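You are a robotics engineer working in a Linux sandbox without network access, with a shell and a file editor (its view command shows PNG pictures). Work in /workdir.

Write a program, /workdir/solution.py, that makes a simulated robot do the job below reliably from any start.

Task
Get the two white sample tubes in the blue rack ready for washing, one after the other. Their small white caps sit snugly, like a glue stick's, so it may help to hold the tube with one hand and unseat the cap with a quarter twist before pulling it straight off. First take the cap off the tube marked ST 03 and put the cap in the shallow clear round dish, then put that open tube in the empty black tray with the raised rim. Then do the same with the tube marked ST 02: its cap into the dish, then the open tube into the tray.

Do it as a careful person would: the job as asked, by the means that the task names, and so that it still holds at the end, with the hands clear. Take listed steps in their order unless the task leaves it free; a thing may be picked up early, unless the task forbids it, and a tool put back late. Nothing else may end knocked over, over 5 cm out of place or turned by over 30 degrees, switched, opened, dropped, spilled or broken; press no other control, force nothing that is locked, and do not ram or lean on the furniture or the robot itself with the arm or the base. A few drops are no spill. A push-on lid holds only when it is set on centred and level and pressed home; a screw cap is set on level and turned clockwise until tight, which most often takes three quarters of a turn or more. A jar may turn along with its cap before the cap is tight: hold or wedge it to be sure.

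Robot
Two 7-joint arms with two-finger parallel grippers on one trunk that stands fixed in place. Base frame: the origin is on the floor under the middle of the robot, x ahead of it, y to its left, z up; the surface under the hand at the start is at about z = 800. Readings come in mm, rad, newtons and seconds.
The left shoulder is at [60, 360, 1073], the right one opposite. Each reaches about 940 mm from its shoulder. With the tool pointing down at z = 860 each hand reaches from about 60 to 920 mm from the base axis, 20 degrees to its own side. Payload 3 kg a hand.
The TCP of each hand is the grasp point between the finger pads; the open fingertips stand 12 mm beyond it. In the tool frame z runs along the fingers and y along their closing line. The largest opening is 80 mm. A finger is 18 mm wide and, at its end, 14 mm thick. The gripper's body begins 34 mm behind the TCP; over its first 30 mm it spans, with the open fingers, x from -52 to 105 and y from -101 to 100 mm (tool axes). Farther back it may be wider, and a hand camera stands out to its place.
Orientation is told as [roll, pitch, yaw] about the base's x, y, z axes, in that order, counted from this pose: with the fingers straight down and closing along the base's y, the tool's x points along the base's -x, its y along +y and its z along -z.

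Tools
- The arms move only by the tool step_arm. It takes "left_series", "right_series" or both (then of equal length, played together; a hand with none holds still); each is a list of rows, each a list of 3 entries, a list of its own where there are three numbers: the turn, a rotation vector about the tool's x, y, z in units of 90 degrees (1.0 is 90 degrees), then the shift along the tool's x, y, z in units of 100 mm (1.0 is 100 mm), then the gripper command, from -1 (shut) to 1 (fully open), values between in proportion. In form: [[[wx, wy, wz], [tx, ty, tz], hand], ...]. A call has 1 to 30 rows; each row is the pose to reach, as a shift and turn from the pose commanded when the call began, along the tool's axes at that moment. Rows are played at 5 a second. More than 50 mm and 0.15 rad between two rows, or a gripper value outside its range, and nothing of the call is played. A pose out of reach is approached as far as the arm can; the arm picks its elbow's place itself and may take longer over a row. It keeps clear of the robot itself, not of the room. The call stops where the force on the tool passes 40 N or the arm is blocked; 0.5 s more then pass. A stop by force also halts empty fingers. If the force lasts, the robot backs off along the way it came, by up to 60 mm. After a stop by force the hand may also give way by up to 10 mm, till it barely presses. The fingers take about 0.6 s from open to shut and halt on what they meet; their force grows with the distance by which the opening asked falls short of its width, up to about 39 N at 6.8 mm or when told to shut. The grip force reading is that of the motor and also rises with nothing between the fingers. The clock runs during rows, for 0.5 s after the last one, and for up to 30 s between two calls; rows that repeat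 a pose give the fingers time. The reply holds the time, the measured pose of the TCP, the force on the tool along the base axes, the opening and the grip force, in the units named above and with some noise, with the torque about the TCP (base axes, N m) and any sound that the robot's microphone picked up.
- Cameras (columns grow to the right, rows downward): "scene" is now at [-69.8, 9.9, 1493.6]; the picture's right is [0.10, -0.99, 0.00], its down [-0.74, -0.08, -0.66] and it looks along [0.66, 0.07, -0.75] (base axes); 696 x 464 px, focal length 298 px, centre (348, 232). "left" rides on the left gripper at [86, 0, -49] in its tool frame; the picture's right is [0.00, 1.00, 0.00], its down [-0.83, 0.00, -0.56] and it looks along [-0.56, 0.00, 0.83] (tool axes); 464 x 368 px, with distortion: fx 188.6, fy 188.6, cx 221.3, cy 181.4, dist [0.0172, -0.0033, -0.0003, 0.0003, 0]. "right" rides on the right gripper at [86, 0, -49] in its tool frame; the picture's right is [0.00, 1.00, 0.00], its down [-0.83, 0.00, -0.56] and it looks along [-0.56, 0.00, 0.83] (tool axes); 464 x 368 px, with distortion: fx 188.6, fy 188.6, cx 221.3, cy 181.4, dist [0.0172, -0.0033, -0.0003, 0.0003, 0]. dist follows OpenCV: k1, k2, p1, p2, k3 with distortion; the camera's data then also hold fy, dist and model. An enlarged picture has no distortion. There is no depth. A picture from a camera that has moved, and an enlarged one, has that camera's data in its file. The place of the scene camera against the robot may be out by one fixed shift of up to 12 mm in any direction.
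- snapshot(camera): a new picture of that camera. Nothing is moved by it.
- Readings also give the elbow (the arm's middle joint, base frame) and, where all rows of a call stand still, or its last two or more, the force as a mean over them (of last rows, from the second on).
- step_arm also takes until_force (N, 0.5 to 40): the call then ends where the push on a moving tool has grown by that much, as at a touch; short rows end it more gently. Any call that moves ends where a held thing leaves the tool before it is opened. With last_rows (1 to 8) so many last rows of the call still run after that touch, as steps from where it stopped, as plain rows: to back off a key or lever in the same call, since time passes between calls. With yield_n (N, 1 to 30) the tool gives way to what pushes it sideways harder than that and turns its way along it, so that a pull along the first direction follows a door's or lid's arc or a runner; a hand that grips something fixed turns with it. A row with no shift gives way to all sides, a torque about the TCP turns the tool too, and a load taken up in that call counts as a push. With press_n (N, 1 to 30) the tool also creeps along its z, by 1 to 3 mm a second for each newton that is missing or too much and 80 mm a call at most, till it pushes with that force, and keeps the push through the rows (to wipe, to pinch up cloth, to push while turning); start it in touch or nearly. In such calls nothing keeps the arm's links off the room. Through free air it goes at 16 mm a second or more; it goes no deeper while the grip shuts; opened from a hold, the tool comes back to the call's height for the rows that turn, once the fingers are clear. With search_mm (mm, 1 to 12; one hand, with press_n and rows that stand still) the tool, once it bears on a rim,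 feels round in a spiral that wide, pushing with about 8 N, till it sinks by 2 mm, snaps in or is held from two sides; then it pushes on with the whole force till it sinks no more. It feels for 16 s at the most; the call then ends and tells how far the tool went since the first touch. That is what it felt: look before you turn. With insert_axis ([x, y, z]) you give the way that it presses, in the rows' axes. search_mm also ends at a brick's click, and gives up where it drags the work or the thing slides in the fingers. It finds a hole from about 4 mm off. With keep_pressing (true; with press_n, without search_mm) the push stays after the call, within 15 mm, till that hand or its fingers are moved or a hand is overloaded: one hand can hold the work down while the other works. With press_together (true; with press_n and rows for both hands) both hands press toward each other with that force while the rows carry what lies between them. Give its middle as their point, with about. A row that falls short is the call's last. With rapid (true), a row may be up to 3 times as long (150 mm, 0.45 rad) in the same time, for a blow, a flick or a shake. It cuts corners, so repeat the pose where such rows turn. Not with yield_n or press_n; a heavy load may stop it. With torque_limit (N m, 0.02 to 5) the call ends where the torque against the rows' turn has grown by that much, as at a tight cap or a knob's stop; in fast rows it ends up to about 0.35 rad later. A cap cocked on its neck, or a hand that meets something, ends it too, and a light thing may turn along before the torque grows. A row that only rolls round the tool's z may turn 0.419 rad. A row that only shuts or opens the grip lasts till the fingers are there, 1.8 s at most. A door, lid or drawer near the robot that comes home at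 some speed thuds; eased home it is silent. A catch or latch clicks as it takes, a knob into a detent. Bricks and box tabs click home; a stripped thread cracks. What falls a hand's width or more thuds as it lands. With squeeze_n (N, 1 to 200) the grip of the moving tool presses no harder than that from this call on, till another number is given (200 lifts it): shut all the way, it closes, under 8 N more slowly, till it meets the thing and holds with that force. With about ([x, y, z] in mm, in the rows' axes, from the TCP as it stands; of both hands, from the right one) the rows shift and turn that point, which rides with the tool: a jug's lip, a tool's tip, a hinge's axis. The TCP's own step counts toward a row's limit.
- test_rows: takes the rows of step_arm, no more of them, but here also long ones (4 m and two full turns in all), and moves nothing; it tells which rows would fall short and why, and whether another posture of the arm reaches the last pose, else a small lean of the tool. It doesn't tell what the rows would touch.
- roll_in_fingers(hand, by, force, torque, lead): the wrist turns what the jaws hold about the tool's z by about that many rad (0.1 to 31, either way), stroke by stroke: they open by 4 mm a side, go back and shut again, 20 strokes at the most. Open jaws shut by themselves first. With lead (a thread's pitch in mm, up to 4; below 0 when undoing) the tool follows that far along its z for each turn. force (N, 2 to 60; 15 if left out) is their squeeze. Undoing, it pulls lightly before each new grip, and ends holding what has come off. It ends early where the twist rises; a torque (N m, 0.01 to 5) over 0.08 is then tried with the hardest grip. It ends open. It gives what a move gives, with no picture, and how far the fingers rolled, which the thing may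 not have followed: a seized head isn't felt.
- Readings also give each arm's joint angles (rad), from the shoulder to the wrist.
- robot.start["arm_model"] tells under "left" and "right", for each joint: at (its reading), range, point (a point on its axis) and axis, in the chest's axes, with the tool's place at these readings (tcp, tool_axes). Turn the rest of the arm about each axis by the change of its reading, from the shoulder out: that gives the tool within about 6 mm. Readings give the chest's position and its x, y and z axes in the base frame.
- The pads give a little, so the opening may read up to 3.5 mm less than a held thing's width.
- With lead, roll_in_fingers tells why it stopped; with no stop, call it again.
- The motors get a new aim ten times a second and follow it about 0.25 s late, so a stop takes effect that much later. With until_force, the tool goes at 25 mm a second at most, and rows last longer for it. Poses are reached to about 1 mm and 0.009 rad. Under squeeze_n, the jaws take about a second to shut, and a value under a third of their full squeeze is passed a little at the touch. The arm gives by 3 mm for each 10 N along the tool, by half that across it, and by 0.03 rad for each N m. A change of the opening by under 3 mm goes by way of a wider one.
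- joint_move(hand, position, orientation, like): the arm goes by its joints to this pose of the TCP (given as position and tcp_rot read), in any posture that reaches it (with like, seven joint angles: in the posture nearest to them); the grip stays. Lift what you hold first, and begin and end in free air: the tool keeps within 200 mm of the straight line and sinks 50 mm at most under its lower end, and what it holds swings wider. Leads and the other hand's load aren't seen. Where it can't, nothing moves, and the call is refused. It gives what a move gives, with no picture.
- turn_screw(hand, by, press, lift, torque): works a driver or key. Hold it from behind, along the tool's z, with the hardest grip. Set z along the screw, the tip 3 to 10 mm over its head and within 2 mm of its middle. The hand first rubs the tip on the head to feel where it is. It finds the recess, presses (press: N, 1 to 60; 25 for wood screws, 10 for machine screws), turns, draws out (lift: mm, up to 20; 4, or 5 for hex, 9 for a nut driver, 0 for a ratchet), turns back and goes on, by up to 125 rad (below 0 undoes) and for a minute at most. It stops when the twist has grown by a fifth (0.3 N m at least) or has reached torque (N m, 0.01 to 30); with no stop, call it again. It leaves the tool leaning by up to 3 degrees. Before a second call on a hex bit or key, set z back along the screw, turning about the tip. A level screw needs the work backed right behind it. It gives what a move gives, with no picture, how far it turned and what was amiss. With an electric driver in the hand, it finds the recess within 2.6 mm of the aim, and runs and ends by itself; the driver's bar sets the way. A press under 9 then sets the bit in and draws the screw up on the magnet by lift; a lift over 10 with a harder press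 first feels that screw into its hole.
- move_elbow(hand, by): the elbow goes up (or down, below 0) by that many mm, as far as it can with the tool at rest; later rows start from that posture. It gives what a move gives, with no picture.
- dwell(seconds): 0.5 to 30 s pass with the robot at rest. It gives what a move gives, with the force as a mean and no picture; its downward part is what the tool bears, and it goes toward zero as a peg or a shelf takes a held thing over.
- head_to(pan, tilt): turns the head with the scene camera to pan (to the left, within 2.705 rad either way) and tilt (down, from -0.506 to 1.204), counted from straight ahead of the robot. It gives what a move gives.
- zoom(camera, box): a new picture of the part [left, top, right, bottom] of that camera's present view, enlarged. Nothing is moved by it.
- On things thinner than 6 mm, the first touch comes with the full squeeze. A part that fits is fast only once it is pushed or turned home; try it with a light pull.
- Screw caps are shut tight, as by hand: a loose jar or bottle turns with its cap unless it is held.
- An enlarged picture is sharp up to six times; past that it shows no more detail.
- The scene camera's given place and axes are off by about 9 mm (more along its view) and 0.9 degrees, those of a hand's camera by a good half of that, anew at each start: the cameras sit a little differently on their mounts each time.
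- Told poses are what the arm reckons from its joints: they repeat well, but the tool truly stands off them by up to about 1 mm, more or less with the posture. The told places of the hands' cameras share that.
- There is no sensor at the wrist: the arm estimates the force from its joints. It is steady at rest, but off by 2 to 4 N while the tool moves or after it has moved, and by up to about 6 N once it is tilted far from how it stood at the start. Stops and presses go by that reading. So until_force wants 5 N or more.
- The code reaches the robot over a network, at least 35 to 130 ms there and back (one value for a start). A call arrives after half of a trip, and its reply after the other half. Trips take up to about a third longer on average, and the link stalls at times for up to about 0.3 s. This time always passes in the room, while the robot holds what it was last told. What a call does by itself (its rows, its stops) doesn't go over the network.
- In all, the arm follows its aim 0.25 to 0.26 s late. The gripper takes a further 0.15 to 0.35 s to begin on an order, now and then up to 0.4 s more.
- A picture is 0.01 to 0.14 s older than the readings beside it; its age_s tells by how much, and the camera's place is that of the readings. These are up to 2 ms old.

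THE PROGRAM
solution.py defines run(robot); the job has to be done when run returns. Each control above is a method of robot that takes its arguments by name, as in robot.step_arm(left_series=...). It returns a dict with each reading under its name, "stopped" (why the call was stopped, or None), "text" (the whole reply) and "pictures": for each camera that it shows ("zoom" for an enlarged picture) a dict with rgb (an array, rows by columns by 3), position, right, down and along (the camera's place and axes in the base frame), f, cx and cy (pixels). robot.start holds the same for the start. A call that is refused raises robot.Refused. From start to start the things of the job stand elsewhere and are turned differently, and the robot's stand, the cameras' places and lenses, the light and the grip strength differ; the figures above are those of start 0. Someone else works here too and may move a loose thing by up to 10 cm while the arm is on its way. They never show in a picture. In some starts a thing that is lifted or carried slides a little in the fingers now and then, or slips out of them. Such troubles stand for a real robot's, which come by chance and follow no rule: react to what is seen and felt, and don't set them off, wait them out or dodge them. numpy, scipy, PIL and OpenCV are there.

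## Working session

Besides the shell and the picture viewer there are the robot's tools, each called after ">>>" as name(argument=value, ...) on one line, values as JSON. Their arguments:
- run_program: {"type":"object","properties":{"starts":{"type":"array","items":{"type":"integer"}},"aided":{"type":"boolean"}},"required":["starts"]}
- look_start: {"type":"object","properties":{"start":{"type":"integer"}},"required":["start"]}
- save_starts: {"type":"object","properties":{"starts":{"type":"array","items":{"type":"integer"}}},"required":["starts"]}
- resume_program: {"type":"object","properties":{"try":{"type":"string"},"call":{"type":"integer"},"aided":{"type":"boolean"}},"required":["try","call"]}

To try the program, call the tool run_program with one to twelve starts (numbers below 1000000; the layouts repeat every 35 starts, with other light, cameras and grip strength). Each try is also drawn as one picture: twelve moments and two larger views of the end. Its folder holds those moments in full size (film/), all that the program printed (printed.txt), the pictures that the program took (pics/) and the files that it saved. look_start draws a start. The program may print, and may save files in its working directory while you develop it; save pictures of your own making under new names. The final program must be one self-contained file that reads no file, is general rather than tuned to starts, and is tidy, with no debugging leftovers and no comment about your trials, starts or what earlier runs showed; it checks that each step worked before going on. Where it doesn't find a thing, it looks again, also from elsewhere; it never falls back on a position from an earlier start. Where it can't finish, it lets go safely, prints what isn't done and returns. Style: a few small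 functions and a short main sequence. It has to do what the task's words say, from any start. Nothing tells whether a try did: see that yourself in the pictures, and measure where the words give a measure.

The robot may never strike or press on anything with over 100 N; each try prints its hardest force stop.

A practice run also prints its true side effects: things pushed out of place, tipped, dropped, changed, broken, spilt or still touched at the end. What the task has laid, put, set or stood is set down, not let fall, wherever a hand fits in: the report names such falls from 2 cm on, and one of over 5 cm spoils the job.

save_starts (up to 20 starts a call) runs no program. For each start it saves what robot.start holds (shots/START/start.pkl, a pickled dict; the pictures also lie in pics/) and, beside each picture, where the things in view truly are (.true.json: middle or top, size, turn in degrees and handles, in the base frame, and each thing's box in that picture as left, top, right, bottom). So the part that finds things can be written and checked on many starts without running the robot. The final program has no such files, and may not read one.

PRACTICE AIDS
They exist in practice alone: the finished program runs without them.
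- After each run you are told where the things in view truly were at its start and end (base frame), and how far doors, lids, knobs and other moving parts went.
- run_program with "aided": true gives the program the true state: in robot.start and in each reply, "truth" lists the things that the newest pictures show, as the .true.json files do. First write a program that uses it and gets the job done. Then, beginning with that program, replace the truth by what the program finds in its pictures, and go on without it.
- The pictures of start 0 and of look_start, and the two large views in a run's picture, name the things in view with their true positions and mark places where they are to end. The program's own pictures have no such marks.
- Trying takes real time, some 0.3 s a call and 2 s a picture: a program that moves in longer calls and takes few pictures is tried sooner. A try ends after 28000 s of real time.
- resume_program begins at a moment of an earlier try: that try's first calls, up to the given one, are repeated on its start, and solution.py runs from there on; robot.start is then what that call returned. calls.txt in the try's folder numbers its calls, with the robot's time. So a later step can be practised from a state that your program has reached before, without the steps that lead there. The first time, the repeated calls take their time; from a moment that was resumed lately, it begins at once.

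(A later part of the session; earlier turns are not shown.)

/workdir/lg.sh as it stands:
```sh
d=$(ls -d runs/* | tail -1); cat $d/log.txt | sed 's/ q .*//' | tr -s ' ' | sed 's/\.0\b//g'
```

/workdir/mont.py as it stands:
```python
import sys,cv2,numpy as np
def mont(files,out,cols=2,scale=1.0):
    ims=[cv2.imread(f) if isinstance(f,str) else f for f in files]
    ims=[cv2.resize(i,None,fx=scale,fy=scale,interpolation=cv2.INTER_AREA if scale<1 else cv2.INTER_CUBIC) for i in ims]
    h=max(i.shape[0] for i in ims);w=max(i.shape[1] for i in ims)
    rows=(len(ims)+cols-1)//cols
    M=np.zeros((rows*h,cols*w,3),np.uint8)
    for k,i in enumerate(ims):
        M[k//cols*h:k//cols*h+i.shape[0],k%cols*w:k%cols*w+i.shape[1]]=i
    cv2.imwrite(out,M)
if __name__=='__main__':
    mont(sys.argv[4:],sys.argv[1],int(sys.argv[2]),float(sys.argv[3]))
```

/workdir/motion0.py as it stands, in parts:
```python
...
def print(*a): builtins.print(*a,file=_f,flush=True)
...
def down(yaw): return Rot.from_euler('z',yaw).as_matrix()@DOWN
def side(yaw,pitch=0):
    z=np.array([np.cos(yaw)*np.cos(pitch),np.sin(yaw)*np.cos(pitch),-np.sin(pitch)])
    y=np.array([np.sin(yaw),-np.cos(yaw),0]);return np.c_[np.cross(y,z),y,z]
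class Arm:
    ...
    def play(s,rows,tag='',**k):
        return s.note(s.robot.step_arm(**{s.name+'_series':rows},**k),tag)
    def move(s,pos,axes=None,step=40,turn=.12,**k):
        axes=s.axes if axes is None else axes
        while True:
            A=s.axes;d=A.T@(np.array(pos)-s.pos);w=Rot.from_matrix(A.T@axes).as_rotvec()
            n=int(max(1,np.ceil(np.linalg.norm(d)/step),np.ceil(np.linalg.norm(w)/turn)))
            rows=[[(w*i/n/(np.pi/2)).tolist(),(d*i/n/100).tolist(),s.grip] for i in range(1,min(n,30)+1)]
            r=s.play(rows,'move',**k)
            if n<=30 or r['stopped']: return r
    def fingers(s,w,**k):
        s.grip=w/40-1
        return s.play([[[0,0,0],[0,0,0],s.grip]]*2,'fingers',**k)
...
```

```bash
cd /workdir; f(){ sed 's/ T \[[^]]*\]//; s/ q \[[^]]*\]//; s/None \[\]//' | tr -s ' ' | sed 's/\.0\b//g' | tr -d "',"; }; echo S5; grep -A30 twist runs/009_start5/log.txt | f | cut -c1-130 | head -22; echo S14; grep -E 'pull' runs/009_start14/log.txt | f | awk '{print $17,$19,$20}' | tr '\n' ';'; echo; grep -A12 -B3 lifted runs/009_start14/log.txt | f | sed 's/(dish[^)]*)//; s/( cap[^)]*)//g'| cut -c1-190; echo S0;  grep -A22 -m1 lifted runs/009_start0/log.txt | f | sed 's/(dish[^)]*)//; s/( cap[^)]*)//g' | cut -c1-160
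```

```text
S5
right twist t 41 [683.4 -214.2 992.7] [0.004 -0.003 2.477] F [-0.5 2.6 0.1] [0.2 0.2 -0.2] w 22.6 26.9 
 L [684.7 -214.5 905.8] 18.3 (tube [684 -215 903] -101 0) (dish [693 -343 807] -116 0) (tube [684 -148 903] -80 0) ( cap [684 -215
right pull t 43.4 [683.4 -214.5 1004.1] [0.002 -0.005 2.475] F [-2.9 4 17.3] [2 -0.6 -19.1] w 22.6 26.3 
right pull t 44.6 [683.6 -214.5 1006.2] [0.002 -0.005 2.477] F [-2.9 3.8 21.1] [0.5 -0.3 -22.2] w 22.6 27.6 
right pull t 45.9 [683.9 -214.2 1009] [0.002 -0.007 2.476] F [-2.3 3.9 22.5] [2 0 -24] w 22.6 27.8 
right pull t 47.1 [683.9 -213.8 1012.4] [0.002 -0.007 2.476] F [-3 3.7 22.5] [1.3 -1.3 -24.1] w 22.6 27 
right pull t 48.3 [683.8 -214.4 1022.2] [0.002 -0.007 2.476] F [-1.8 1.9 21.8] [-0.3 -1.5 -22.4] w 21.8 27.5 
right pull t 49.6 [683.7 -214.1 1024.5] [0.004 -0.007 2.476] F [-3.4 1.8 22.4] [1 -1.4 -24] w 21.8 26.7 
right pull t 50.8 [683.5 -214.4 1027.1] [0.002 -0.007 2.476] F [-2.7 2.1 22.4] [0.5 0.2 -24.4] w 20.7 26.9 
right pull t 52.1 [687.3 -213 1043.7] [-0.011 0.009 2.479] F [-0.5 1.3 0.6] [0.3 0.6 0.4] w 0 21.6 stopped in row 3 (right hand): 
right move t 53.1 [685.6 -213.1 1092.4] [-0.009 0.007 2.479] F [-1.5 3.2 -0.1] [-0.2 0.7 0.1] w 0 21.3 
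 L [683.9 -214.9 904.7] 18.3 (tube [683 -215 903] -101 0) (dish [693 -343 807] -116 0) (tube [685 -149 903] -80 0) ( cap [684 -215
snap held
 L None None (tube [683 -215 903] -101 0) (dish [693 -343 807] -116 0) (tube [685 -149 903] -80 0) ( cap [683 -215 995] -10 0) ( c
snap opened
 L None None (tube [683 -215 903] -101 0) (dish [693 -343 807] -116 0) (tube [685 -149 903] -80 0) ( cap [683 -215 995] -10 0) ( c
FAIL uncap
S14
-19.9] 22.6 37.6;-23] 22.6 37.8;-25.7] 22.6 38;-29.1] 22.6 37.8;1] 22.6 37.6;-23.3] 22.6 38.4;-26.5] 22.6 38.2;-30.5] 22.6 38.4;0] 22.6 37.6;
 L [634 -114.8 905.7] 18 (tube [634 -115 904] -102 0)  (tube [635 -49 903] -80 0)  (rack [631 -16 819] -90 0) 
left move t 77 [634.2 -114.3 960.3] [-2.923 1.571 0.207] F [-0.2 0 -0.9] [1.1 0.8 0.4] w 16.6 38.1 None [stops so far:1 the hardest at 45 N]
 L [634.2 -114.3 960.3] 16.6 (tube [634 -114 920] -105 0)  (tube [635 -49 903] -80 0)  (rack [631 -16 819] -90 0) 
snap lifted
 L None None (tube [634 -114 920] -105 0)  (tube [635 -49 903] -80 0)  (rack [631 -16 819] -90 0) 
left move t 78.3 [524 -113.7 974.9] [-2.845 1.571 0.286] F [0.2 -1.7 -1.8] [-0.5 0.9 -0.8] w 16.4 38.2 None [stops so far:1 the hardest at 45 N]
 L [524 -113.7 974.9] 16.4 (tube [528 -114 934] -111 6)  (tube [567 -53 903] -103 0)  (rack [576 -20 819] -113 0) 
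left move t 80.5 [482.7 185.3 999.4] [-0.002 1.072 3.14] F [-0.8 -1.1 -1.8] [0 -0.7 0.5] w 16.4 37.9 None [stops so far:1 the hardest at 45 N]
 L [482.7 185.3 999.4] 16.4 (tube [467 185 962] -109 23)  (tube [563 -52 903] -104 0)  (rack [573 -20 819] -115 0) (tray [423 411 812] 99 0) 
left move t 83 [422.5 409.9 1040] [0.007 0 -3.091] F [0.3 -0.1 -0.6] [-1.3 1.1 1.5] w 16.4 38.6 None [stops so far:1 the hardest at 45 N]
 L [422.5 409.9 1040] 16.4 (tube [382 408 1036] -89 84)  (tube [563 -52 903] -104 0) (tray [423 411 812] 99 0)  
left move t 83.8 [424 412.2 1040.3] [-0.007 -0.004 -2.985] F [-1.3 1.1 -0.4] [-0.5 0.9 1.8] w 16.4 37.6 None [stops so far:1 the hardest at 45 N]
 L [424 412.2 1040.3] 16.4 (tube [384 406 1036] -83 84)  (tube [563 -52 903] -104 0) (tray [423 411 812] 99 0)  
snap tray
 L None None (tube [384 405 1036] -83 84)  (tube [563 -52 903] -104 0) (tray [423 411 812] 99 0)  
left move t 85.3 [417.9 443.5 920.7] [-0.002 -0.04 -2.979] F [-0.5 0.6 0] [0.9 2.1 2.2] w 16.4 38.2 None [stops so far:1 the hardest at 45 N]
--
 L [561.4 -52.3 905.8] 18 (tube [379 437 827] -77 100)  (tube [562 -52 903] -102 0) (rack [574 -21 819] -115 0)  
left move t 164.5 [561.7 -52.4 959] [1.733 1.571 -1.41] F [-0.7 -0.7 -1.6] [0.3 0 0.2] w 16.4 37.8 None [stops so far:2 the hardest at 45 N]
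 L [561.7 -52.4 959] 16.4 (tube [379 437 827] -77 100)  (tube [563 -53 931] -113 0) (rack [574 -21 819] -115 0)  
snap lifted
 L None None (tube [379 437 827] -77 100)  (tube [563 -53 931] -113 0) (rack [574 -21 819] -115 0)  
left move t 165.8 [452.5 -51.4 974.8] [1.777 1.571 -1.367] F [0.6 -0.5 -1.1] [1.2 -0.3 -0.1] w 16.4 38.4 None [stops so far:2 the hardest at 45 N]
 L [452.5 -51.4 974.8] 16.4 (tube [379 437 827] -77 100)  (tube [453 -52 946] -113 0) (rack [539 -23 819] -120 0)  
left move t 168 [410.9 247.4 1000.6] [0 1.073 -3.138] F [-1.4 -0.8 -0.4] [0.6 0.1 0] w 16.4 38.1 None [stops so far:2 the hardest at 45 N]
 L [410.9 247.4 1000.6] 16.4 (tube [379 437 827] -77 100)  (tube [396 247 971] -110 28) (tray [423 411 812] 99 0) (rack [539 -23 819] -120 0)  
left move t 170 [418.9 347.9 1023.9] [0.004 0.413 -3.108] F [-0.3 0 -1.1] [2 0.9 -1.3] w 16.4 38.3 None [left hand out of reach approached as far as the arm can:row 6 (row 6: joint 5 6 at it
 L [418.9 347.9 1023.9] 16.4 (tube [379 437 827] -77 100)  (tube [389 347 1009] -98 66) (tray [423 411 812] 99 0)   (rack [539 -23 819] -120 0)
left move t 170.8 [418.7 349.3 1023.6] [0.004 0.413 -3.108] F [-0.6 0 -1] [1.8 0.8 -1] w 16.4 38 None [left hand out of reach approached as far as the arm can:row 1 (row 1: joint 5 6 at its 
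 L [418.7 349.3 1023.6] 16.4 (tube [379 437 827] -77 100)  (tube [389 348 1009] -98 66) (tray [423 411 812] 99 0)   (rack [539 -23 819] -120 0)
snap tray
 L None None (tube [379 437 827] -77 100)  (tube [389 348 1009] -98 66) (tray [423 411 812] 99 0)
left move t 171.8 [419.9 352.3 1012.6] [0.011 0.379 -3.096] F [0.2 1.5 0] [1.7 1.4 0.2] w 16.4 37.7 None [left hand out of reach approached as far as the arm can:row 1 (row 1: joint 5 6 at i
S0
snap lifted
 L None None (tube [685 -163 930] -113 1)  (tube [684 -99 903] -80 0)  (rack [680 -66 819] -90 0) 
left move t 75.3 [573.2 -164.1 975.6] [-2.169 1.566 0.975] F [0.7 -0.9 1.3] [0.6 -1.1 0.9] w 16.5 38.7 
 L [573.2 -164.1 975.6] 16.5 (tube [575 -163 947] -113 1)  (tube [669 -96 903] -85 0)  (rack [667 -63 819] -95 0)  (tray [469 239 812] 25 0)
left move t 77.6 [532.5 136 999.6] [-0.002 1.068 -3.141] F [1 -2.1 0.7] [0.7 -0.6 0.6] w 16.5 39 
 L [532.5 136 999.6] 16.5 (tube [519 137 974] -110 29)  (tube [669 -96 903] -85 0) (tray [469 239 812] 25 0)  (rack [667 -63 819] -95 0) 
left move t 80.5 [469.3 239.2 1038.9] [0.005 0 -2.479] F [0.8 -1.5 -0.5] [0.7 -0.7 -0.7] w 16.5 39.4 
 L [469.3 239.2 1038.9] 16.5 (tube [446 222 1038] -52 90)  (tube [669 -96 903] -85 0) (tray [469 239 812] 25 0)   (rack [667 -63 819] -95 0)
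left move t 83.4 [469.4 238.7 1039.7] [-0.001 0.004 -1.136] F [0.8 0.2 -1.6] [0.4 -1 -0.7] w 16.5 39 
 L [469.4 238.7 1039.7] 16.5 (tube [481 213 1037] 24 88)  (tube [669 -96 903] -85 0) (tray [469 239 812] 25 0)   (rack [667 -63 819] -95 0)
snap tray
 L None None (tube [481 213 1037] 24 88)  (tube [669 -96 903] -85 0) (tray [469 239 812] 25 0)  
left move t 84.8 [439.1 225.3 920.5] [0 -0.047 -1.129] F [1.2 0.7 -0.2] [0.9 -0.6 1] w 16.5 38.6 
snap tray low
 L None None (tube [451 199 920] 25 90)  (tube [669 -96 903] -85 0) (tray [469 239 812] 25 0)   (rack [667 -63 819] -95 0)
left move t 86 [439.1 225.1 836.1] [0.004 -0.056 -1.127] F [0.5 -0.4 1.5] [-0.2 -0.6 1.5] w 16.5 38.8 
left move t 88 [439 225.1 822.9] [0 -0.054 -1.137] F [0.6 0.4 0.7] [0.4 -0.2 1.1] w 16.5 38.9 stopped in row 7 (left hand): the force on the tool changed by as 
 L [439 225.1 822.9] 16.5 (tube [451 199 826] 29 99)  (tube [669 -96 903] -85 0) (tray [469 241 812] 25 0)   (rack [667 -63 819] -95 0)
left fingers t 89.3 [439.1 224.8 822.9] [-0.003 -0.042 -1.136] F [0 0.2 -0.1] [-0.1 -0.1 0.8] w 34.4 0.1 
 L [439.1 224.8 822.9] 34.4 (tube [451 199 826] 29 99)  (tube [669 -96 903] -85 0) (tray [469 240 812] 25 0)   (rack [667 -63 819] -95 0)
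left move t 91.1 [439.2 224.7 1040.3] [-0.002 -0.042 -1.134] F [-0.4 0.6 -0.8] [0.1 -0.9 0.1] w 34.4 0.1 
 L [439.2 224.7 1040.3] 34.4 (tube [451 199 826] 29 99)  (tube [669 -96 903] -85 0) (tray [469 240 812] 25 0)  
snap tray after
```

```bash
cd /workdir; cat > f.sh <<'E'
sed 's/ T \[[^]]*\]//; s/ q \[[^]]*\]//; s/None \[\]//' | tr -s ' ' | sed 's/\.0\b//g' | tr -d "',"
E
grep -B3 -A4 'stopped in' runs/009_start14/log.txt | sh f.sh | sed 's/(tube[^)]*)//g; s/(tray[^)]*)//g'| cut -c1-250 | head -9; echo; grep 'out of reach' runs/009_start14/log.txt | head -1; echo S0;  grep -B4 lifted runs/009_start0/log.txt | sh f.sh | sed 's/(dish[^)]*)//; s/( cap[^)]*)//g' | cut -c1-160; grep pull runs/009_start0/log.txt | sh f.sh | awk '{print $17,$19,$20}' | tr '\n' ';'; grep 'left fingers' runs/009_start5/log.txt | sh f.sh; grep -A6 -m1 'dish low' runs/009_start0/log.txt | sh f.sh | sed 's/(tube[^)]*)//g; s/(tray[^)]*)//g'| cut -c1-200
cat > sh.py <<'E'
import pickle,sys,cv2
from mont import mont
S=pickle.load(open(f'runs/{sys.argv[1]}/shots.pkl','rb'))
tags=sys.argv[4:]
ims=[]
for i,s in enumerate(S):
    if s['tag'] in tags or str(i) in tags:
        im=s['pic']['rgb'][...,::-1].copy();cv2.putText(im,f"{i} {s['tag']}",(4,16),0,.6,(0,255,0),2);ims.append(im)
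mont(ims,'v/a.png',int(sys.argv[2]),float(sys.argv[3]))
E
python3 sh.py 009_start0 4 0.75 1 2 5 6 8 9 10 11 12 13 14 15 25 28 29 30
```

```text
right move t 60.4 [694.8 -225.1 900.2] [-0.003 0.002 1.569] F [-0.7 -0.5 -0.3] [1.8 -0.1 3.4] w 22.6 37.8 
snap dish low
 L None None  (dish [696 -238 807] -161 0)  ( cap [695 -225 903] -61 1) ( cap [635 -49 995] -80 0) (rack [631 -16 819] -90 0) 
right move t 61.7 [695.8 -224.3 850.9] [-0.002 0.003 1.571] F [-0.2 0.5 -0.1] [1.3 -1.1 0.5] w 22.6 38.2 stopped in row 2 (right hand): the force on the tool passed its limit at 45 N (the readings are from after the stop); the commanded pose is now t
right move t 62.9 [696.1 -224.2 850.4] [-0.003 0.002 1.571] F [-0.6 -0.6 0.3] [1 -0.3 0.2] w 22.6 38.1 stopped in row 3 (right hand): the force on the tool changed by as much as was asked; the commanded pose now lies on the rows line as far along as 
 L [504 214.9 1040.9] 55.2  (dish [696 -238 807] -161 0)  ( cap [696 -224 853] -61 1) (rack [631 -16 819] -90 0) ( cap [635 -49 995] -80 0)
right fingers t 64.3 [696.1 -224.1 850.9] [0.003 0 1.571] F [-0.7 -0.7 0.3] [-0.4 -0.2 1.3] w 30.8 0 None [stops so far:1 the hardest at 45 N]
 L [503.9 214.9 1041] 55.2  (dish [696 -238 807] -161 0)  ( cap [696 -224 813] -61 0) (rack [631 -16 819] -90 0) ( cap [635 -49 995] -80 0)
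right move t 65.3 [695.5 -224.2 899] [0.005 0 1.571] F [-0.8 0.2 -0.2] [0.1 1.4 -1.6] w 30.8 0.1 None [stops so far:1 the hardest at 45 N]

left move t 170.0 [418.9, 347.9, 1023.9] [0.004, 0.413, -3.108] F [-0.3, 0.0, -1.1] [2.0, 0.9, -1.3] T [0.06, -0.15, 0.09] w 16.4 38.3 q [-0.52, -0.316, 0.443, 2.463, -2.857, -0.567, -0.244] None ['left hand out of reach, approached as far as the arm can:row 6 (row 6: joint 5, 6 at its end (1 is at the shoulder); short by 8.0 mm and 0.052 rad)', 'stops so far:2, the hardest at 45 N']
S0
left fingers t 72.6 [682.7 -163.7 905.6] [-2.417 1.562 0.728] F [2.1 -1.1 3.3] [-0.3 -0.9 1] w 18.2 39.1 
 L [682.7 -163.7 905.6] 18.2 (tube [683 -163 904] -105 1)  (tube [684 -99 903] -80 0)  (rack [680 -66 819] -90 0) 
left move t 74 [683.1 -163.7 958.7] [-2.049 1.566 1.096] F [1.1 -1.3 0.9] [-0.2 -0.8 1.1] w 16.5 38.9 
 L [683.1 -163.7 958.7] 16.5 (tube [685 -163 930] -113 1)  (tube [684 -99 903] -80 0)  (rack [680 -66 819] -90 0) 
snap lifted
--
left fingers t 161.5 [668.6 -97.6 905.2] [1.534 1.569 -1.607] F [0.8 -1.2 1.7] [0.2 -1.3 0.8] w 17.9 38.9 
 L [668.6 -97.6 905.2] 17.9 (tube [451 199 826] 29 99)  (tube [668 -97 903] -76 0) (rack [668 -64 819] -95 0)  
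left move t 162.8 [667.9 -97.3 959.6] [1.075 1.569 -2.067] F [1.9 -1.7 -0.7] [0 -1.6 0.5] w 17.9 39.1 
 L [667.9 -97.3 959.6] 17.9 (tube [451 199 826] 29 99)  (tube [667 -97 958] -76 0) (rack [668 -64 819] -95 0)  
snap lifted
-19] 22.7 39;-22.6] 22.7 38.8;-24.9] 22.7 39;-28] 22.7 39.3;0] 22.7 38.8;-22] 21.3 38.8;-25.7] 21.3 38.5;-28.9] 21.3 38.6;0.3] 21.3 38.3;left fingers t 24.7 [553.6 116.1 1039.6] [-0.007 1.271 3.135] F [-0.5 2.3 0.5] [0.2 -0.4 0] w 55 0 
left fingers t 31.4 [684.4 -214.8 905.9] [1.531 1.569 -1.616] F [-0.6 2.1 0.5] [0.1 0.8 0.7] w 18.3 27.5 
snap dish low
 L None None  (dish [529 -448 807] 149 0)  ( cap [530 -434 903] -61 1)  ( cap [684 -99 995] -80 0) (rack [680 -66 819] -90 0)
right move t 57.9 [528.7 -433.7 823.8] [-0.002 -0.007 1.574] F [1.3 -2 0.8] [0.2 -0.3 0.6] w 22.7 39.8 
right move t 59 [529.7 -433.9 816.1] [0 0.002 1.572] F [1.7 -1.2 1] [0.9 0.2 0.5] w 22.7 39.6 
 L [553.3 165.1 1040] 54.9  (dish [529 -448 807] 149 0)  ( cap [530 -434 819] -61 1)  ( cap [684 -99 995] -80 0) (rack [680 -66 819] -90 0)
right fingers t 60.2 [530 -434 816.1] [0 0.002 1.567] F [1.6 -1.1 1.2] [1.9 -0.9 3.3] w 30.5 0.1 
 L [553.2 165.2 1040] 54.9  (dish [530 -448 807] 149 0)  ( cap [531 -434 812] -61 0)  ( cap [684 -99 995] -80 0) (rack [680 -66 819] -90 0)
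```

View /workdir/v/a.png

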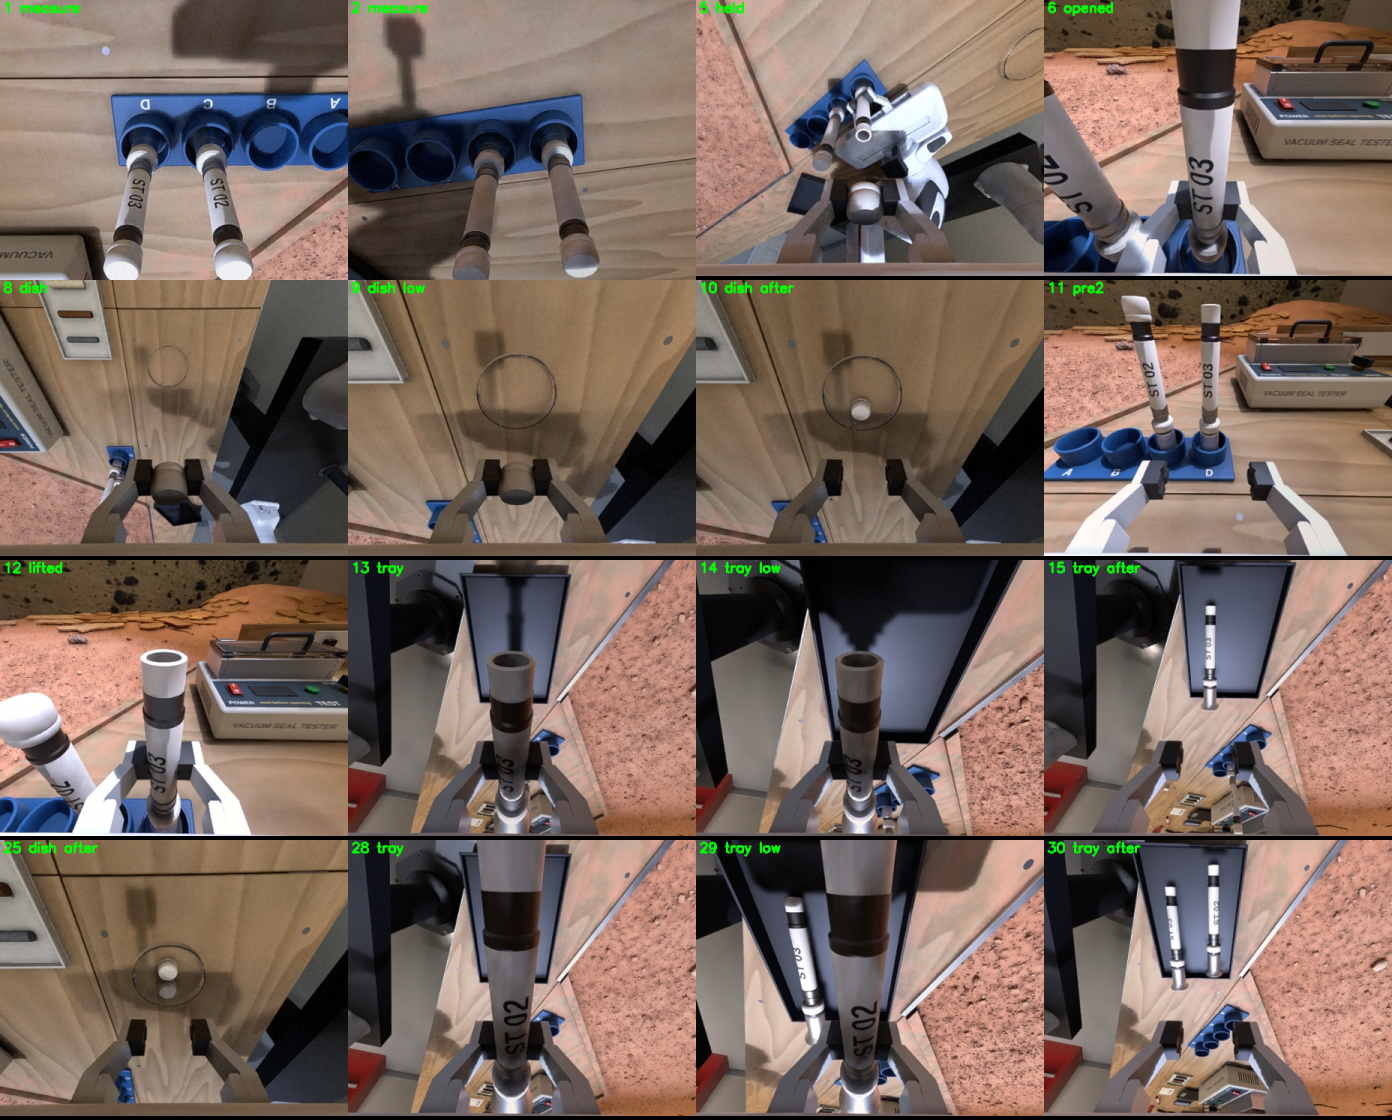

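```bash
cd /workdir; cp solution.py aided1.py; cp motion0.py solution.py; cat >> solution.py <<'E'
def run(robot):
    L=Arm(robot,'left');R=Arm(robot,'right');L.grip=R.grip=-1
    R.play([[[0,0,0],[0,0,-.02*j],-1] for j in range(1,6)],'pull')
    for i in range(8):
        sg=1 if i%2==0 else -1
        r=R.play([[[0,0,sg*j*.26],[0,0,0],-1] for j in range(1,5)],'twist')
        print([(t['centre'],t['yaw']) for t in r['truth'] if t['name'] in('tube cap','sample tube') and t['centre'][1]<-130])
        if R.state['right_force'][2]>-4: break
        R.play([[[0,0,0],[0,0,-.01*j],-1] for j in range(1,4)],'pull')
        if R.state['right_force'][2]>-4: break
E
```

```text
(no output)
```

>>> resume_program(try="007_start0", call=25, aided=true)

```text
start 0: the program ran to its end; ended at 31 s after 5 calls; force stops 0; side effects: tube is still touched; tube/cap is still touched; picture: runs/010_start0/film.png
truly, at the start (base frame, mm): sample tube middle [684.0, -164.0, 903.0], turned -105.0 degrees; petri dish middle [529.0, -448.0, 807.0], turned 149.0 degrees; black tube tray top [469.0, 239.0, 802.0], turned 25.0 degrees; sample tube middle [684.0, -98.0, 903.0], turned -80.0 degrees; tube cap middle [684.0, -164.0, 995.0], turned -105.0 degrees; tube cap middle [684.0, -98.0, 995.0], turned -80.0 degrees; tester power switch middle [886.0, -303.0, 891.0], turned to -0.0 degrees (shut 0.0, open 18.0); black tube tray middle [469.0, 239.0, 812.0], turned 25.0 degrees; green test button middle [888.0, -460.0, 890.0], slid to -0.0 (shut 0.0, open 4.0); blue tube rack middle [680.0, -65.0, 819.0], turned -90.0 degrees; grey rock core middle [695.0, -501.0, 809.0], turned -90.0 degrees
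truly, at the end (base frame, mm): sample tube middle [675.0, -161.0, 916.0], turned -100.0 degrees; petri dish middle [529.0, -448.0, 807.0], turned 149.0 degrees; sample tube middle [673.0, -94.0, 904.0], turned -83.0 degrees; tube cap middle [684.0, -166.0, 1007.0], turned -89.0 degrees; tube cap middle [674.0, -94.0, 995.0], turned -83.0 degrees; blue tube rack middle [669.0, -58.0, 819.0], turned -95.0 degrees; tester power switch middle [886.0, -303.0, 891.0], turned to -0.0 degrees (shut 0.0, open 18.0); crust crumb middle [827.0, 91.0, 803.0], turned 41.0 degrees; grey rock core middle [695.0, -501.0, 809.0], turned -90.0 degrees; green test button middle [888.0, -460.0, 890.0], slid to -0.0 (shut 0.0, open 4.0); vacuum seal tester middle [950.0, -420.0, 868.0], turned -90.0 degrees; crust crumb middle [878.0, 158.0, 803.0], turned -71.0 degrees; crust crumb middle [982.0, 76.0, 803.0], turned 89.0 degrees; brown rock core middle [695.0, -541.0, 809.0], turned -90.0 degrees; white core tray middle [695.0, -540.0, 806.0], turned -90.0 degrees; tester lid middle [1000.0, -420.0, 945.0], turned to -0.0 degrees (shut 0.0, open 100.0)
truly, parts that move: tester power switch turns from 0 (shut) to 18 (open) degrees: -0 at the start, -0 to -0 on the way, -0 at the end; green test button slides from 0 (shut) to 4 (open) mm: -0 at the start, -0 to -0 on the way, -0 at the end; tester lid turns from 0 (shut) to 100 (open) degrees: -0 at the start, -0 to -0 on the way, -0 at the end; vent valve turns from 0 (shut) to 90 (open) degrees: 0 at the start, 0 to 0 on the way, 0 at the end
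```

```bash
cd /workdir; sh lg.sh
```

```text
right pull t 26.2 [684.1, -164.6, 998.7] [-0.005, 0, 2.4] F [-1, -0.2, 10.7] [1, -0.5, -10.2] T [-0.19, -0.22, 0.06] w 22.7 38.8
right twist t 27.6 [683, -162.7, 999.5] [0.014, 0.002, 0.766] F [5, -1.8, 9.9] [-5, 1.1, -10.5] T [0.29, 0.34, 0.06] w 21 38.2
[([681, -164, 910], -147), ([682, -164, 1001], 179)]
right pull t 28.7 [682.7, -162.7, 1000.6] [0.016, 0.004, 0.764] F [5.8, -1.8, 12.5] [-5.3, 0.9, -12.4] T [0.34, 0.22, -0.01] w 21.3 39.5
right twist t 30.1 [681.1, -162.9, 1000.8] [0.014, -0.017, 2.395] F [8.1, -2.2, 12.1] [-6.9, 0.6, -12.7] T [-0.14, 0.66, 0] w 21.3 39
[([679, -163, 911], -100), ([683, -164, 1003], -89)]
right pull t 31 [682.5, -164.5, 1005.7] [0.014, -0.016, 2.386] F [3.1, -0.4, 1] [-3.2, -2.1, -0.8] T [-0.01, 0.14, -0.15] w 21.3 38.9
```

```bash
cd /workdir; cp motion0.py solution.py; cat >> solution.py <<'E'
def run(robot):
    L=Arm(robot,'left');R=Arm(robot,'right');L.grip=R.grip=-1
    R.play([[[0,0,0],[0,0,-.02*j],-1] for j in range(1,8)],'pull')
    A=R.axes
    for i in range(12):
        w=A.T@np.array([0,-0.015,0])/(np.pi/2)
        r=R.play([[(w*j/2).tolist(),[0,0,0],-1] for j in range(1,3)],'tilt')
        print([(t['centre'],t['yaw'],t['tilt']) for t in r['truth'] if t['name'] in('tube cap','sample tube') and t['centre'][1]<-130])
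        if R.state['right_force'][2]>-4: break
E
```

```text
(no output)
```

>>> resume_program(try="007_start0", call=25, aided=true)

```text
start 0: the program ran to its end; ended at 38 s after 13 calls; force stops 0; side effects: tube is still touched; tube/cap is still touched; picture: runs/011_start0/film.png
truly, at the start (base frame, mm): sample tube middle [684.0, -164.0, 903.0], turned -105.0 degrees; petri dish middle [529.0, -448.0, 807.0], turned 149.0 degrees; black tube tray top [469.0, 239.0, 802.0], turned 25.0 degrees; sample tube middle [684.0, -98.0, 903.0], turned -80.0 degrees; tube cap middle [684.0, -164.0, 995.0], turned -105.0 degrees; tube cap middle [684.0, -98.0, 995.0], turned -80.0 degrees; tester power switch middle [886.0, -303.0, 891.0], turned to -0.0 degrees (shut 0.0, open 18.0); black tube tray middle [469.0, 239.0, 812.0], turned 25.0 degrees; green test button middle [888.0, -460.0, 890.0], slid to -0.0 (shut 0.0, open 4.0); blue tube rack middle [680.0, -65.0, 819.0], turned -90.0 degrees; grey rock core middle [695.0, -501.0, 809.0], turned -90.0 degrees
truly, at the end (base frame, mm): sample tube middle [687.0, -164.0, 912.0], turned -105.0 degrees; petri dish middle [529.0, -448.0, 807.0], turned 149.0 degrees; black tube tray top [469.0, 239.0, 802.0], turned 25.0 degrees; sample tube middle [686.0, -98.0, 903.0], turned -79.0 degrees; tube cap middle [683.0, -164.0, 1003.0], turned -104.0 degrees; tube cap middle [686.0, -98.0, 995.0], turned -79.0 degrees; blue tube rack middle [682.0, -65.0, 819.0], turned -89.0 degrees; tester power switch middle [886.0, -303.0, 891.0], turned to -0.0 degrees (shut 0.0, open 18.0); crust crumb middle [827.0, 91.0, 803.0], turned 41.0 degrees; crust crumb middle [943.0, 10.0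, 803.0], turned 82.0 degrees; crust crumb middle [975.0, -23.0, 803.0], turned -66.0 degrees; grey rock core middle [695.0, -501.0, 809.0], turned -90.0 degrees; green test button middle [888.0, -460.0, 890.0], slid to -0.0 (shut 0.0, open 4.0); vacuum seal tester middle [950.0, -420.0, 868.0], turned -90.0 degrees; crust crumb middle [878.0, 158.0, 803.0], turned -71.0 degrees; brown rock core middle [695.0, -541.0, 809.0], turned -90.0 degrees
truly, parts that move: tester power switch turns from 0 (shut) to 18 (open) degrees: -0 at the start, -0 to -0 on the way, -0 at the end; green test button slides from 0 (shut) to 4 (open) mm: -0 at the start, -0 to -0 on the way, -0 at the end; tester lid turns from 0 (shut) to 100 (open) degrees: -0 at the start, -0 to -0 on the way, -0 at the end; vent valve turns from 0 (shut) to 90 (open) degrees: 0 at the start, 0 to 0 on the way, 0 at the end
```

```bash
cd /workdir; sh lg.sh
```

```text
right pull t 26.6 [684.2, -164.5, 1001.3] [-0.004, 0.002, 2.4] F [-1.6, 0.4, 13.9] [1.2, -1.7, -14.2] T [-0.18, -0.37, -0.04] w 22.7 38.5
right tilt t 27.6 [684, -164.7, 1001.5] [-0.009, 0.009, 2.4] F [-0.7, 0, 14.4] [0.1, -0.7, -13.9] T [-0.13, -0.13, 0] w 22.7 38.7
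[([685, -165, 912], -105, 1), ([684, -164, 1004], -105, 1)]
right tilt t 28.7 [683.8, -164.5, 1001.7] [-0.018, 0.018, 2.4] F [0, 0.5, 15.5] [-0.5, -1.4, -15] T [-0.04, 0.04, -0.07] w 22.7 39.1
[([685, -164, 912], -105, 1), ([684, -164, 1004], -105, 1)]
right tilt t 29.7 [684.2, -164.2, 1002] [-0.024, 0.026, 2.4] F [2, 0, 15.4] [-2, -1.2, -15] T [0.05, 0.23, -0.05] w 22.7 39.1
[([686, -164, 913], -105, 1), ([684, -164, 1004], -105, 2)]
right tilt t 30.6 [683.6, -164.4, 1001.8] [-0.035, 0.037, 2.398] F [1.3, -0.2, 15.7] [-0.7, 0.2, -15.9] T [-0.03, 0.31, -0.14] w 22.7 38.8
[([686, -164, 913], -105, 2), ([683, -164, 1004], -105, 2)]
right tilt t 31.6 [684.1, -164.3, 1001.9] [-0.042, 0.045, 2.398] F [3, -0.7, 15.4] [-1.7, -0.5, -15.3] T [-0.05, 0.37, -0.07] w 22.7 38.8
[([686, -164, 913], -105, 2), ([684, -164, 1004], -105, 2)]
right tilt t 32.5 [684.1, -164.3, 1002] [-0.058, 0.059, 2.395] F [3.2, -0.1, 15.5] [-1.4, -0.4, -14.5] T [-0.01, 0.13, -0.07] w 22.7 38.9
[([686, -164, 912], -105, 2), ([684, -164, 1004], -105, 2)]
right tilt t 33.5 [683.8, -164.5, 1002.2] [-0.066, 0.07, 2.391] F [2.6, -0.5, 15.7] [-1.1, -1, -14.6] T [-0.01, 0.25, -0.16] w 22.4 38.9
[([686, -164, 913], -105, 2), ([683, -164, 1004], -105, 2)]
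right tilt t 34.4 [683.8, -164.7, 1002] [-0.075, 0.082, 2.391] F [1.4, 0.3, 15.2] [0, -0.8, -14.9] T [-0.09, 0.35, -0.22] w 22.4 38.9
[([687, -164, 912], -105, 2), ([683, -164, 1004], -105, 2)]
right tilt t 35.6 [683.9, -164.1, 1001.8] [-0.084, 0.094, 2.391] F [2.9, -0.1, 15.2] [-1.2, -0.3, -13.9] T [-0.16, 0.45, -0.12] w 22.7 39.1
[([687, -164, 912], -105, 2), ([684, -164, 1004], -105, 3)]
right tilt t 36.5 [683.9, -164.4, 1002] [-0.096, 0.105, 2.391] F [3.5, -0.8, 15.5] [-2.7, -2.1, -14] T [-0.12, 0.39, -0.05] w 22.7 39.4
[([687, -164, 912], -105, 2), ([684, -164, 1004], -104, 3)]
right tilt t 37.5 [683.9, -164.5, 1002] [-0.1, 0.114, 2.388] F [2.6, -1, 15.2] [-2.3, -1, -14.1] T [-0.2, 0.35, -0.08] w 22.7 39
[([687, -164, 912], -105, 2), ([684, -164, 1004], -104, 3)]
right tilt t 38.4 [683.8, -164.6, 1001.8] [-0.112, 0.131, 2.388] F [2.4, 0, 15.2] [-1.5, -3.1, -14.3] T [-0.02, 0.31, -0.04] w 22.7 39.2
[([687, -164, 912], -105, 2), ([684, -164, 1003], -104, 3)]
```

```bash
cd /workdir; cp motion0.py solution.py; cat >> solution.py <<'E'
def run(robot):
    L=Arm(robot,'left');R=Arm(robot,'right')
    def tt(r): print([(t['centre'],t['yaw'],t['tilt']) for t in r['truth'] if t['name'] in('tube cap','sample tube') and t['centre'][1]<-130])
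    for z in (975,960,940,915,910,907,903,898,892):
        L.fingers(36)
        L.move([684-3.5,-164,z],side(0),step=15)
        tt(L.fingers(0))
    R.move([684,-164,1080],down(0.8))
    R.fingers(40)
    for z in (978,981,984,987,990):
        R.fingers(36)
        R.move([684,-164,z],down(0.8),step=15)
        R.fingers(0)
        robot.snapshot(camera='right')
    R.play([[[0,0,0],[0,0,-.02*j],-1] for j in range(1,10)],'pull')
    for i in range(8):
        sg=-1 if i%2==0 else 1
        tt(R.play([[[0,0,sg*j*.13],[0,0,0],-1] for j in range(1,9)],'twist'))
        if R.state['right_force'][2]>-4: break
        tt(R.play([[[0,0,0],[0,0,-.01*j],-1] for j in range(1,4)],'pull'))
        if R.state['right_force'][2]>-4: break
E
```

```text
(no output)
```

>>> resume_program(try="004_start0", call=11, aided=true)

```text
start 0: the program ran to its end; ended at 93 s after 66 calls; force stops 0; side effects: tube is still touched; tube/cap is still touched; picture: runs/012_start0/film.png
truly, at the start (base frame, mm): sample tube middle [684.0, -164.0, 903.0], turned -105.0 degrees; petri dish middle [529.0, -448.0, 807.0], turned 149.0 degrees; black tube tray top [469.0, 239.0, 802.0], turned 25.0 degrees; sample tube middle [684.0, -98.0, 903.0], turned -80.0 degrees; tube cap middle [684.0, -164.0, 995.0], turned -105.0 degrees; tube cap middle [684.0, -98.0, 995.0], turned -80.0 degrees; tester power switch middle [886.0, -303.0, 891.0], turned to -0.0 degrees (shut 0.0, open 18.0); black tube tray middle [469.0, 239.0, 812.0], turned 25.0 degrees; green test button middle [888.0, -460.0, 890.0], slid to -0.0 (shut 0.0, open 4.0); blue tube rack middle [680.0, -65.0, 819.0], turned -90.0 degrees; grey rock core middle [695.0, -501.0, 809.0], turned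 -90.0 degrees
truly, at the end (base frame, mm): sample tube middle [684.0, -163.0, 913.0], turned -73.0 degrees; petri dish middle [529.0, -448.0, 807.0], turned 149.0 degrees; black tube tray top [469.0, 239.0, 802.0], turned 25.0 degrees; sample tube middle [685.0, -98.0, 903.0], turned -80.0 degrees; tube cap middle [684.0, -164.0, 1033.0], turned -88.0 degrees; tube cap middle [685.0, -98.0, 995.0], turned -80.0 degrees; blue tube rack middle [681.0, -65.0, 819.0], turned -90.0 degrees; tester power switch middle [886.0, -303.0, 891.0], turned to -0.0 degrees (shut 0.0, open 18.0); grey rock core middle [695.0, -501.0, 809.0], turned -90.0 degrees; green test button middle [888.0, -460.0, 890.0], slid to -0.0 (shut 0.0, open 4.0); vacuum seal tester middle [950.0, -420.0, 868.0], turned -90.0 degrees; brown rock core middle [695.0, -541.0, 809.0], turned -90.0 degrees; white core tray middle [695.0, -540.0, 806.0], turned -90.0 degrees; tester lid middle [1000.0, -420.0, 945.0], turned to -0.0 degrees (shut 0.0, open 100.0); vent valve middle [888.0, -530.0, 902.0], turned to 0.0 degrees (shut 0.0, open 90.0); cream rock core middle [695.0, -581.0, 809.0], turned -90.0 degrees
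truly, parts that move: tester power switch turns from 0 (shut) to 18 (open) degrees: -0 at the start, -0 to -0 on the way, -0 at the end; green test button slides from 0 (shut) to 4 (open) mm: -0 at the start, -0 to -0 on the way, -0 at the end; vent valve turns from 0 (shut) to 90 (open) degrees: 0 at the start, 0 to 0 on the way, 0 at the end; tester lid turns from 0 (shut) to 100 (open) degrees: -0 at the start, -0 to -0 on the way, -0 at the end
```

```bash
cd /workdir; sh lg.sh | grep -v -e move -e 'w 3[56]' | tr -d ,
```

```text
left fingers t 13.9 [680.3 -163.7 975.5] [1.911 1.569 -1.23] F [0.4 -1.4 2] [0.2 -0.1 0] T [-0.24 0.36 0.24] w 16 39.1
[([684 -163 903] -105 0) ([684 -163 995] -105 0)]
left fingers t 17.5 [681.1 -164.3 959.9] [1.938 1.569 -1.204] F [0.7 -0.8 2.7] [-0.2 -0.7 0.1] T [-0.13 0.52 0.3] w 16.2 39.1
[([684 -164 903] -105 0) ([684 -164 995] -105 0)]
left fingers t 21.1 [680.2 -164.1 939.8] [-1.677 1.566 1.464] F [1.1 -0.6 2] [-0.6 -0.5 0.9] T [-0.19 0.47 0.26] w 16.8 39.1
[([684 -164 903] -101 0) ([684 -164 995] -101 0)]
left fingers t 24.6 [680.1 -164.3 915] [1.978 1.565 -1.164] F [1.4 -0.9 2.1] [-0.6 0.1 0.6] T [-0.05 0.31 0.13] w 17.4 39.1
[([684 -164 903] -101 0) ([684 -164 995] -101 0)]
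left fingers t 28 [681.4 -164.1 909.4] [-1.88 1.567 1.264] F [0.8 -1 1.2] [-0.8 -0.1 0.8] T [-0.04 0.34 0.26] w 17.4 39.2
[([684 -163 903] -101 0) ([684 -163 995] -101 0)]
left fingers t 31.4 [680.3 -164.1 907.5] [-0.393 1.564 2.751] F [0.6 -1.2 2.1] [-0.4 0.1 -0.2] T [-0.06 0.28 0.25] w 17.4 38.6
[([684 -164 903] -101 0) ([684 -164 995] -101 0)]
left fingers t 34.5 [680.3 -162.9 903.6] [2.171 1.565 -0.97] F [0.2 -0.9 2.5] [-0.1 0.5 0.2] T [0.07 0.29 0.31] w 17.9 39.3
[([684 -163 903] -101 0) ([684 -163 995] -101 0)]
left fingers t 38.3 [680.4 -164.2 898] [-2.606 1.569 0.531] F [0.6 -1.1 2.5] [-0.1 -0.2 0] T [-0.16 0.34 0.28] w 18.8 38.4
[([684 -164 903] -101 0) ([683 -164 995] -101 0)]
left fingers t 41.7 [680.4 -163.3 892.4] [-2.918 1.569 0.228] F [0.5 -1.4 2.4] [-0.5 -0.3 0.5] T [-0.19 0.43 0.35] w 18.8 38.5
[([684 -163 903] -101 0) ([684 -163 995] -101 0)]
right fingers t 45.1 [684.3 -163.9 1079.9] [0.005 0.002 0.799] F [0.9 -1.5 1.7] [0.1 -0.1 -0.2] T [0.02 -0.07 -0.05] w 40 0
right fingers t 49.4 [684 -164.1 977.8] [-0.002 0.003 0.801] F [1.7 -2.4 1.8] [-0.8 0.7 0.6] T [0.12 0.13 -0.04] w 16.8 38.7
right fingers t 52.8 [684.1 -164.1 980.6] [-0.002 -0.005 0.803] F [2 -2.3 3.3] [-0.5 2 -0.3] T [0.11 0.06 -0.08] w 16.5 39.5
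right fingers t 56.5 [683.9 -163.8 984] [0.003 0 0.794] F [1.7 -0.9 2.5] [0.4 -1 -0.1] T [0.11 0.14 -0.06] w 22.4 38.8
right fingers t 60 [683.8 -164.7 987] [0.003 0 0.803] F [2.1 -1.3 2.2] [-0.5 0.6 0] T [-0.04 -0.05 0] w 22.4 39.3
right fingers t 63.4 [684.4 -163.4 989.8] [-0.002 -0.007 0.803] F [1.1 -1.2 2] [0 0.6 0.6] T [-0.02 0.02 -0.01] w 22.4 38.6
right pull t 65.8 [684.3 -164 1000.7] [-0.005 -0.007 0.801] F [-1.2 -1 19.5] [1.7 -1.8 -19.6] T [0.12 -0.17 -0.06] w 22.4 39.6
right twist t 68 [684.5 -163.8 1002.8] [0 0.002 2.433] F [0.4 -2.1 15.4] [1 -0.4 -15.5] T [-0.11 0.04 -0.17] w 22.4 39.5
[([685 -164 917] -68 1) ([685 -164 1008] -9 1)]
right pull t 69.1 [684.4 -164.1 1004.6] [-0.002 0.002 2.43] F [0.2 -2.1 18.1] [1.6 -0.7 -18.4] T [-0.03 0.06 -0.19] w 22.4 39.2
[([686 -164 919] -68 1) ([684 -164 1010] -10 1)]
right twist t 71.2 [684.8 -163.9 1005.7] [0 -0.005 0.803] F [0.5 -0.6 15.2] [0.4 -0.8 -15.6] T [0.13 -0.15 0.14] w 21.3 39.1
[([685 -164 918] -86 0) ([685 -164 1010] -89 0)]
right pull t 72.4 [684.7 -163.9 1007.6] [-0.001 -0.003 0.805] F [-0.3 -0.9 18.6] [0.5 -0.7 -19.2] T [0.09 -0.17 0.04] w 21.3 38.6
[([685 -165 920] -86 1) ([685 -164 1012] -89 0)]
right twist t 74.5 [684.6 -164 1009.1] [0 0.004 2.435] F [1 -1.1 16.4] [1.1 0.4 -16.3] T [-0.17 0.07 -0.22] w 21.3 39
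[([686 -164 921] -59 1) ([684 -164 1013] 4 1)]
right pull t 75.7 [684.3 -163.7 1010.8] [0 0.005 2.433] F [0.9 0.3 19.1] [1.6 -1.2 -18.5] T [-0.05 0.01 -0.2] w 21.3 39
[([686 -164 923] -59 1) ([684 -164 1015] 4 1)]
right twist t 77.8 [684.7 -163.9 1011.5] [-0.003 -0.007 0.804] F [0.7 -0.6 18.7] [1.3 -1.7 -17.7] T [0.14 -0.09 0.07] w 21.3 38.5
[([686 -165 924] -72 1) ([685 -164 1015] -88 1)]
right pull t 79 [684.5 -164.1 1012.8] [-0.003 -0.007 0.806] F [0.3 -1 20.8] [1.7 -1.8 -20.3] T [0.13 -0.09 0.03] w 21.3 38.3
[([686 -165 925] -72 1) ([685 -164 1016] -88 1)]
right twist t 81.1 [684.3 -164.3 1013.3] [-0.002 0.005 2.432] F [0.7 -1.4 21.6] [0.2 -1 -20.8] T [-0.13 -0.08 -0.21] w 21.3 39.7
[([686 -164 925] -72 1) ([684 -164 1017] 3 1)]
right pull t 82.2 [684.5 -164.1 1015.1] [-0.002 0.004 2.429] F [-0.7 -0.8 24.2] [1.3 -1.7 -25.4] T [-0.08 0 -0.27] w 21.3 38.8
[([686 -164 927] -72 1) ([684 -164 1018] 3 1)]
right twist t 84.4 [684.5 -164.1 1015] [0.002 -0.007 0.804] F [-0.2 -1.1 22.6] [2.4 -0.6 -22] T [0.06 -0.12 -0.1] w 21.3 38.8
[([686 -165 926] -73 1) ([685 -164 1018] -88 1)]
right pull t 85.5 [684.5 -164.1 1016.6] [0 -0.005 0.801] F [-0.1 -0.9 25.8] [2.4 -0.8 -24.4] T [0.07 -0.01 -0.07] w 21.3 38.8
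[([686 -165 928] -73 1) ([685 -164 1019] -88 1)]
right twist t 87.7 [684.1 -164 1017.7] [-0.002 0.007 2.429] F [-0.3 -0.7 27.5] [1.4 -0.6 -26.7] T [-0.04 -0.08 -0.23] w 21.3 39.3
[([686 -165 928] -72 1) ([684 -164 1020] 3 1)]
right pull t 88.8 [684.3 -164.2 1018.6] [-0.002 0.005 2.428] F [-0.9 -0.6 29] [0.8 -0.5 -29.7] T [-0.08 -0.12 -0.21] w 21.3 39.4
[([686 -165 930] -73 1) ([684 -164 1021] 3 1)]
right twist t 91 [684.4 -163.4 1019] [0.004 -0.002 0.803] F [-1.3 0.2 28.2] [2 -2.2 -27.2] T [0.3 -0.02 0.07] w 21.3 38.4
[([686 -165 929] -73 1) ([684 -164 1021] -88 2)]
right pull t 92.9 [684 -163.2 1030.9] [0 -0.004 0.803] F [0.3 -0.7 0.6] [0.8 -0.7 -0.1] T [0.04 0.09 -0.02] w 21.3 39.6
[([684 -163 913] -73 0) ([684 -164 1033] -88 2)]
```

```bash
cd /workdir; sed -n 12,23p runs/009_start5/calls.txt | tr '\n' ';'; cp motion0.py solution.py; cat >> solution.py <<'E'
def run(robot):
    L=Arm(robot,'left');R=Arm(robot,'right')
    def tt(r): print('   L',r['left_position'],r['left_grip_width'],[(t['centre'],t['yaw'],t['tilt']) for t in r['truth'] if t['name'] in('tube cap','sample tube') and t['centre'][1]<-160])
    L.fingers(36)
    L.move([684-3.5,-214,892],side(0,0.0),step=15)
    tt(L.fingers(0))
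    R.fingers(40)
    R.move([684,-214,1050],down(2.4))
    R.move([684,-214,979],down(2.4),step=15)
    tt(R.fingers(0))
    robot.snapshot(camera='right')
    tt(R.play([[[0,0,0],[0,0,-.02*j],-1] for j in range(1,10)],'pull'))
    for i in range(12):
        tt(R.play([[[0,0,0],[0,0,-.01*j],-1] for j in range(1,4)],'pull'))
        if R.state['right_force'][2]>-4: break
    tt(R.move(R.pos+[0,0,30],step=10))
    robot.snapshot(camera='right');robot.snapshot(camera='left')
E
```

```text
12 24.7 s step_arm;13 27.2 s step_arm;14 27.3 s snapshot;15 27.4 s zoom;16 29.7 s step_arm;17 31.4 s step_arm;18 32.8 s step_arm;19 34.0 s step_arm;20 35.6 s step_arm;21 37.1 s step_arm;22 41.0 s step_arm;23 43.4 s step_arm;
```

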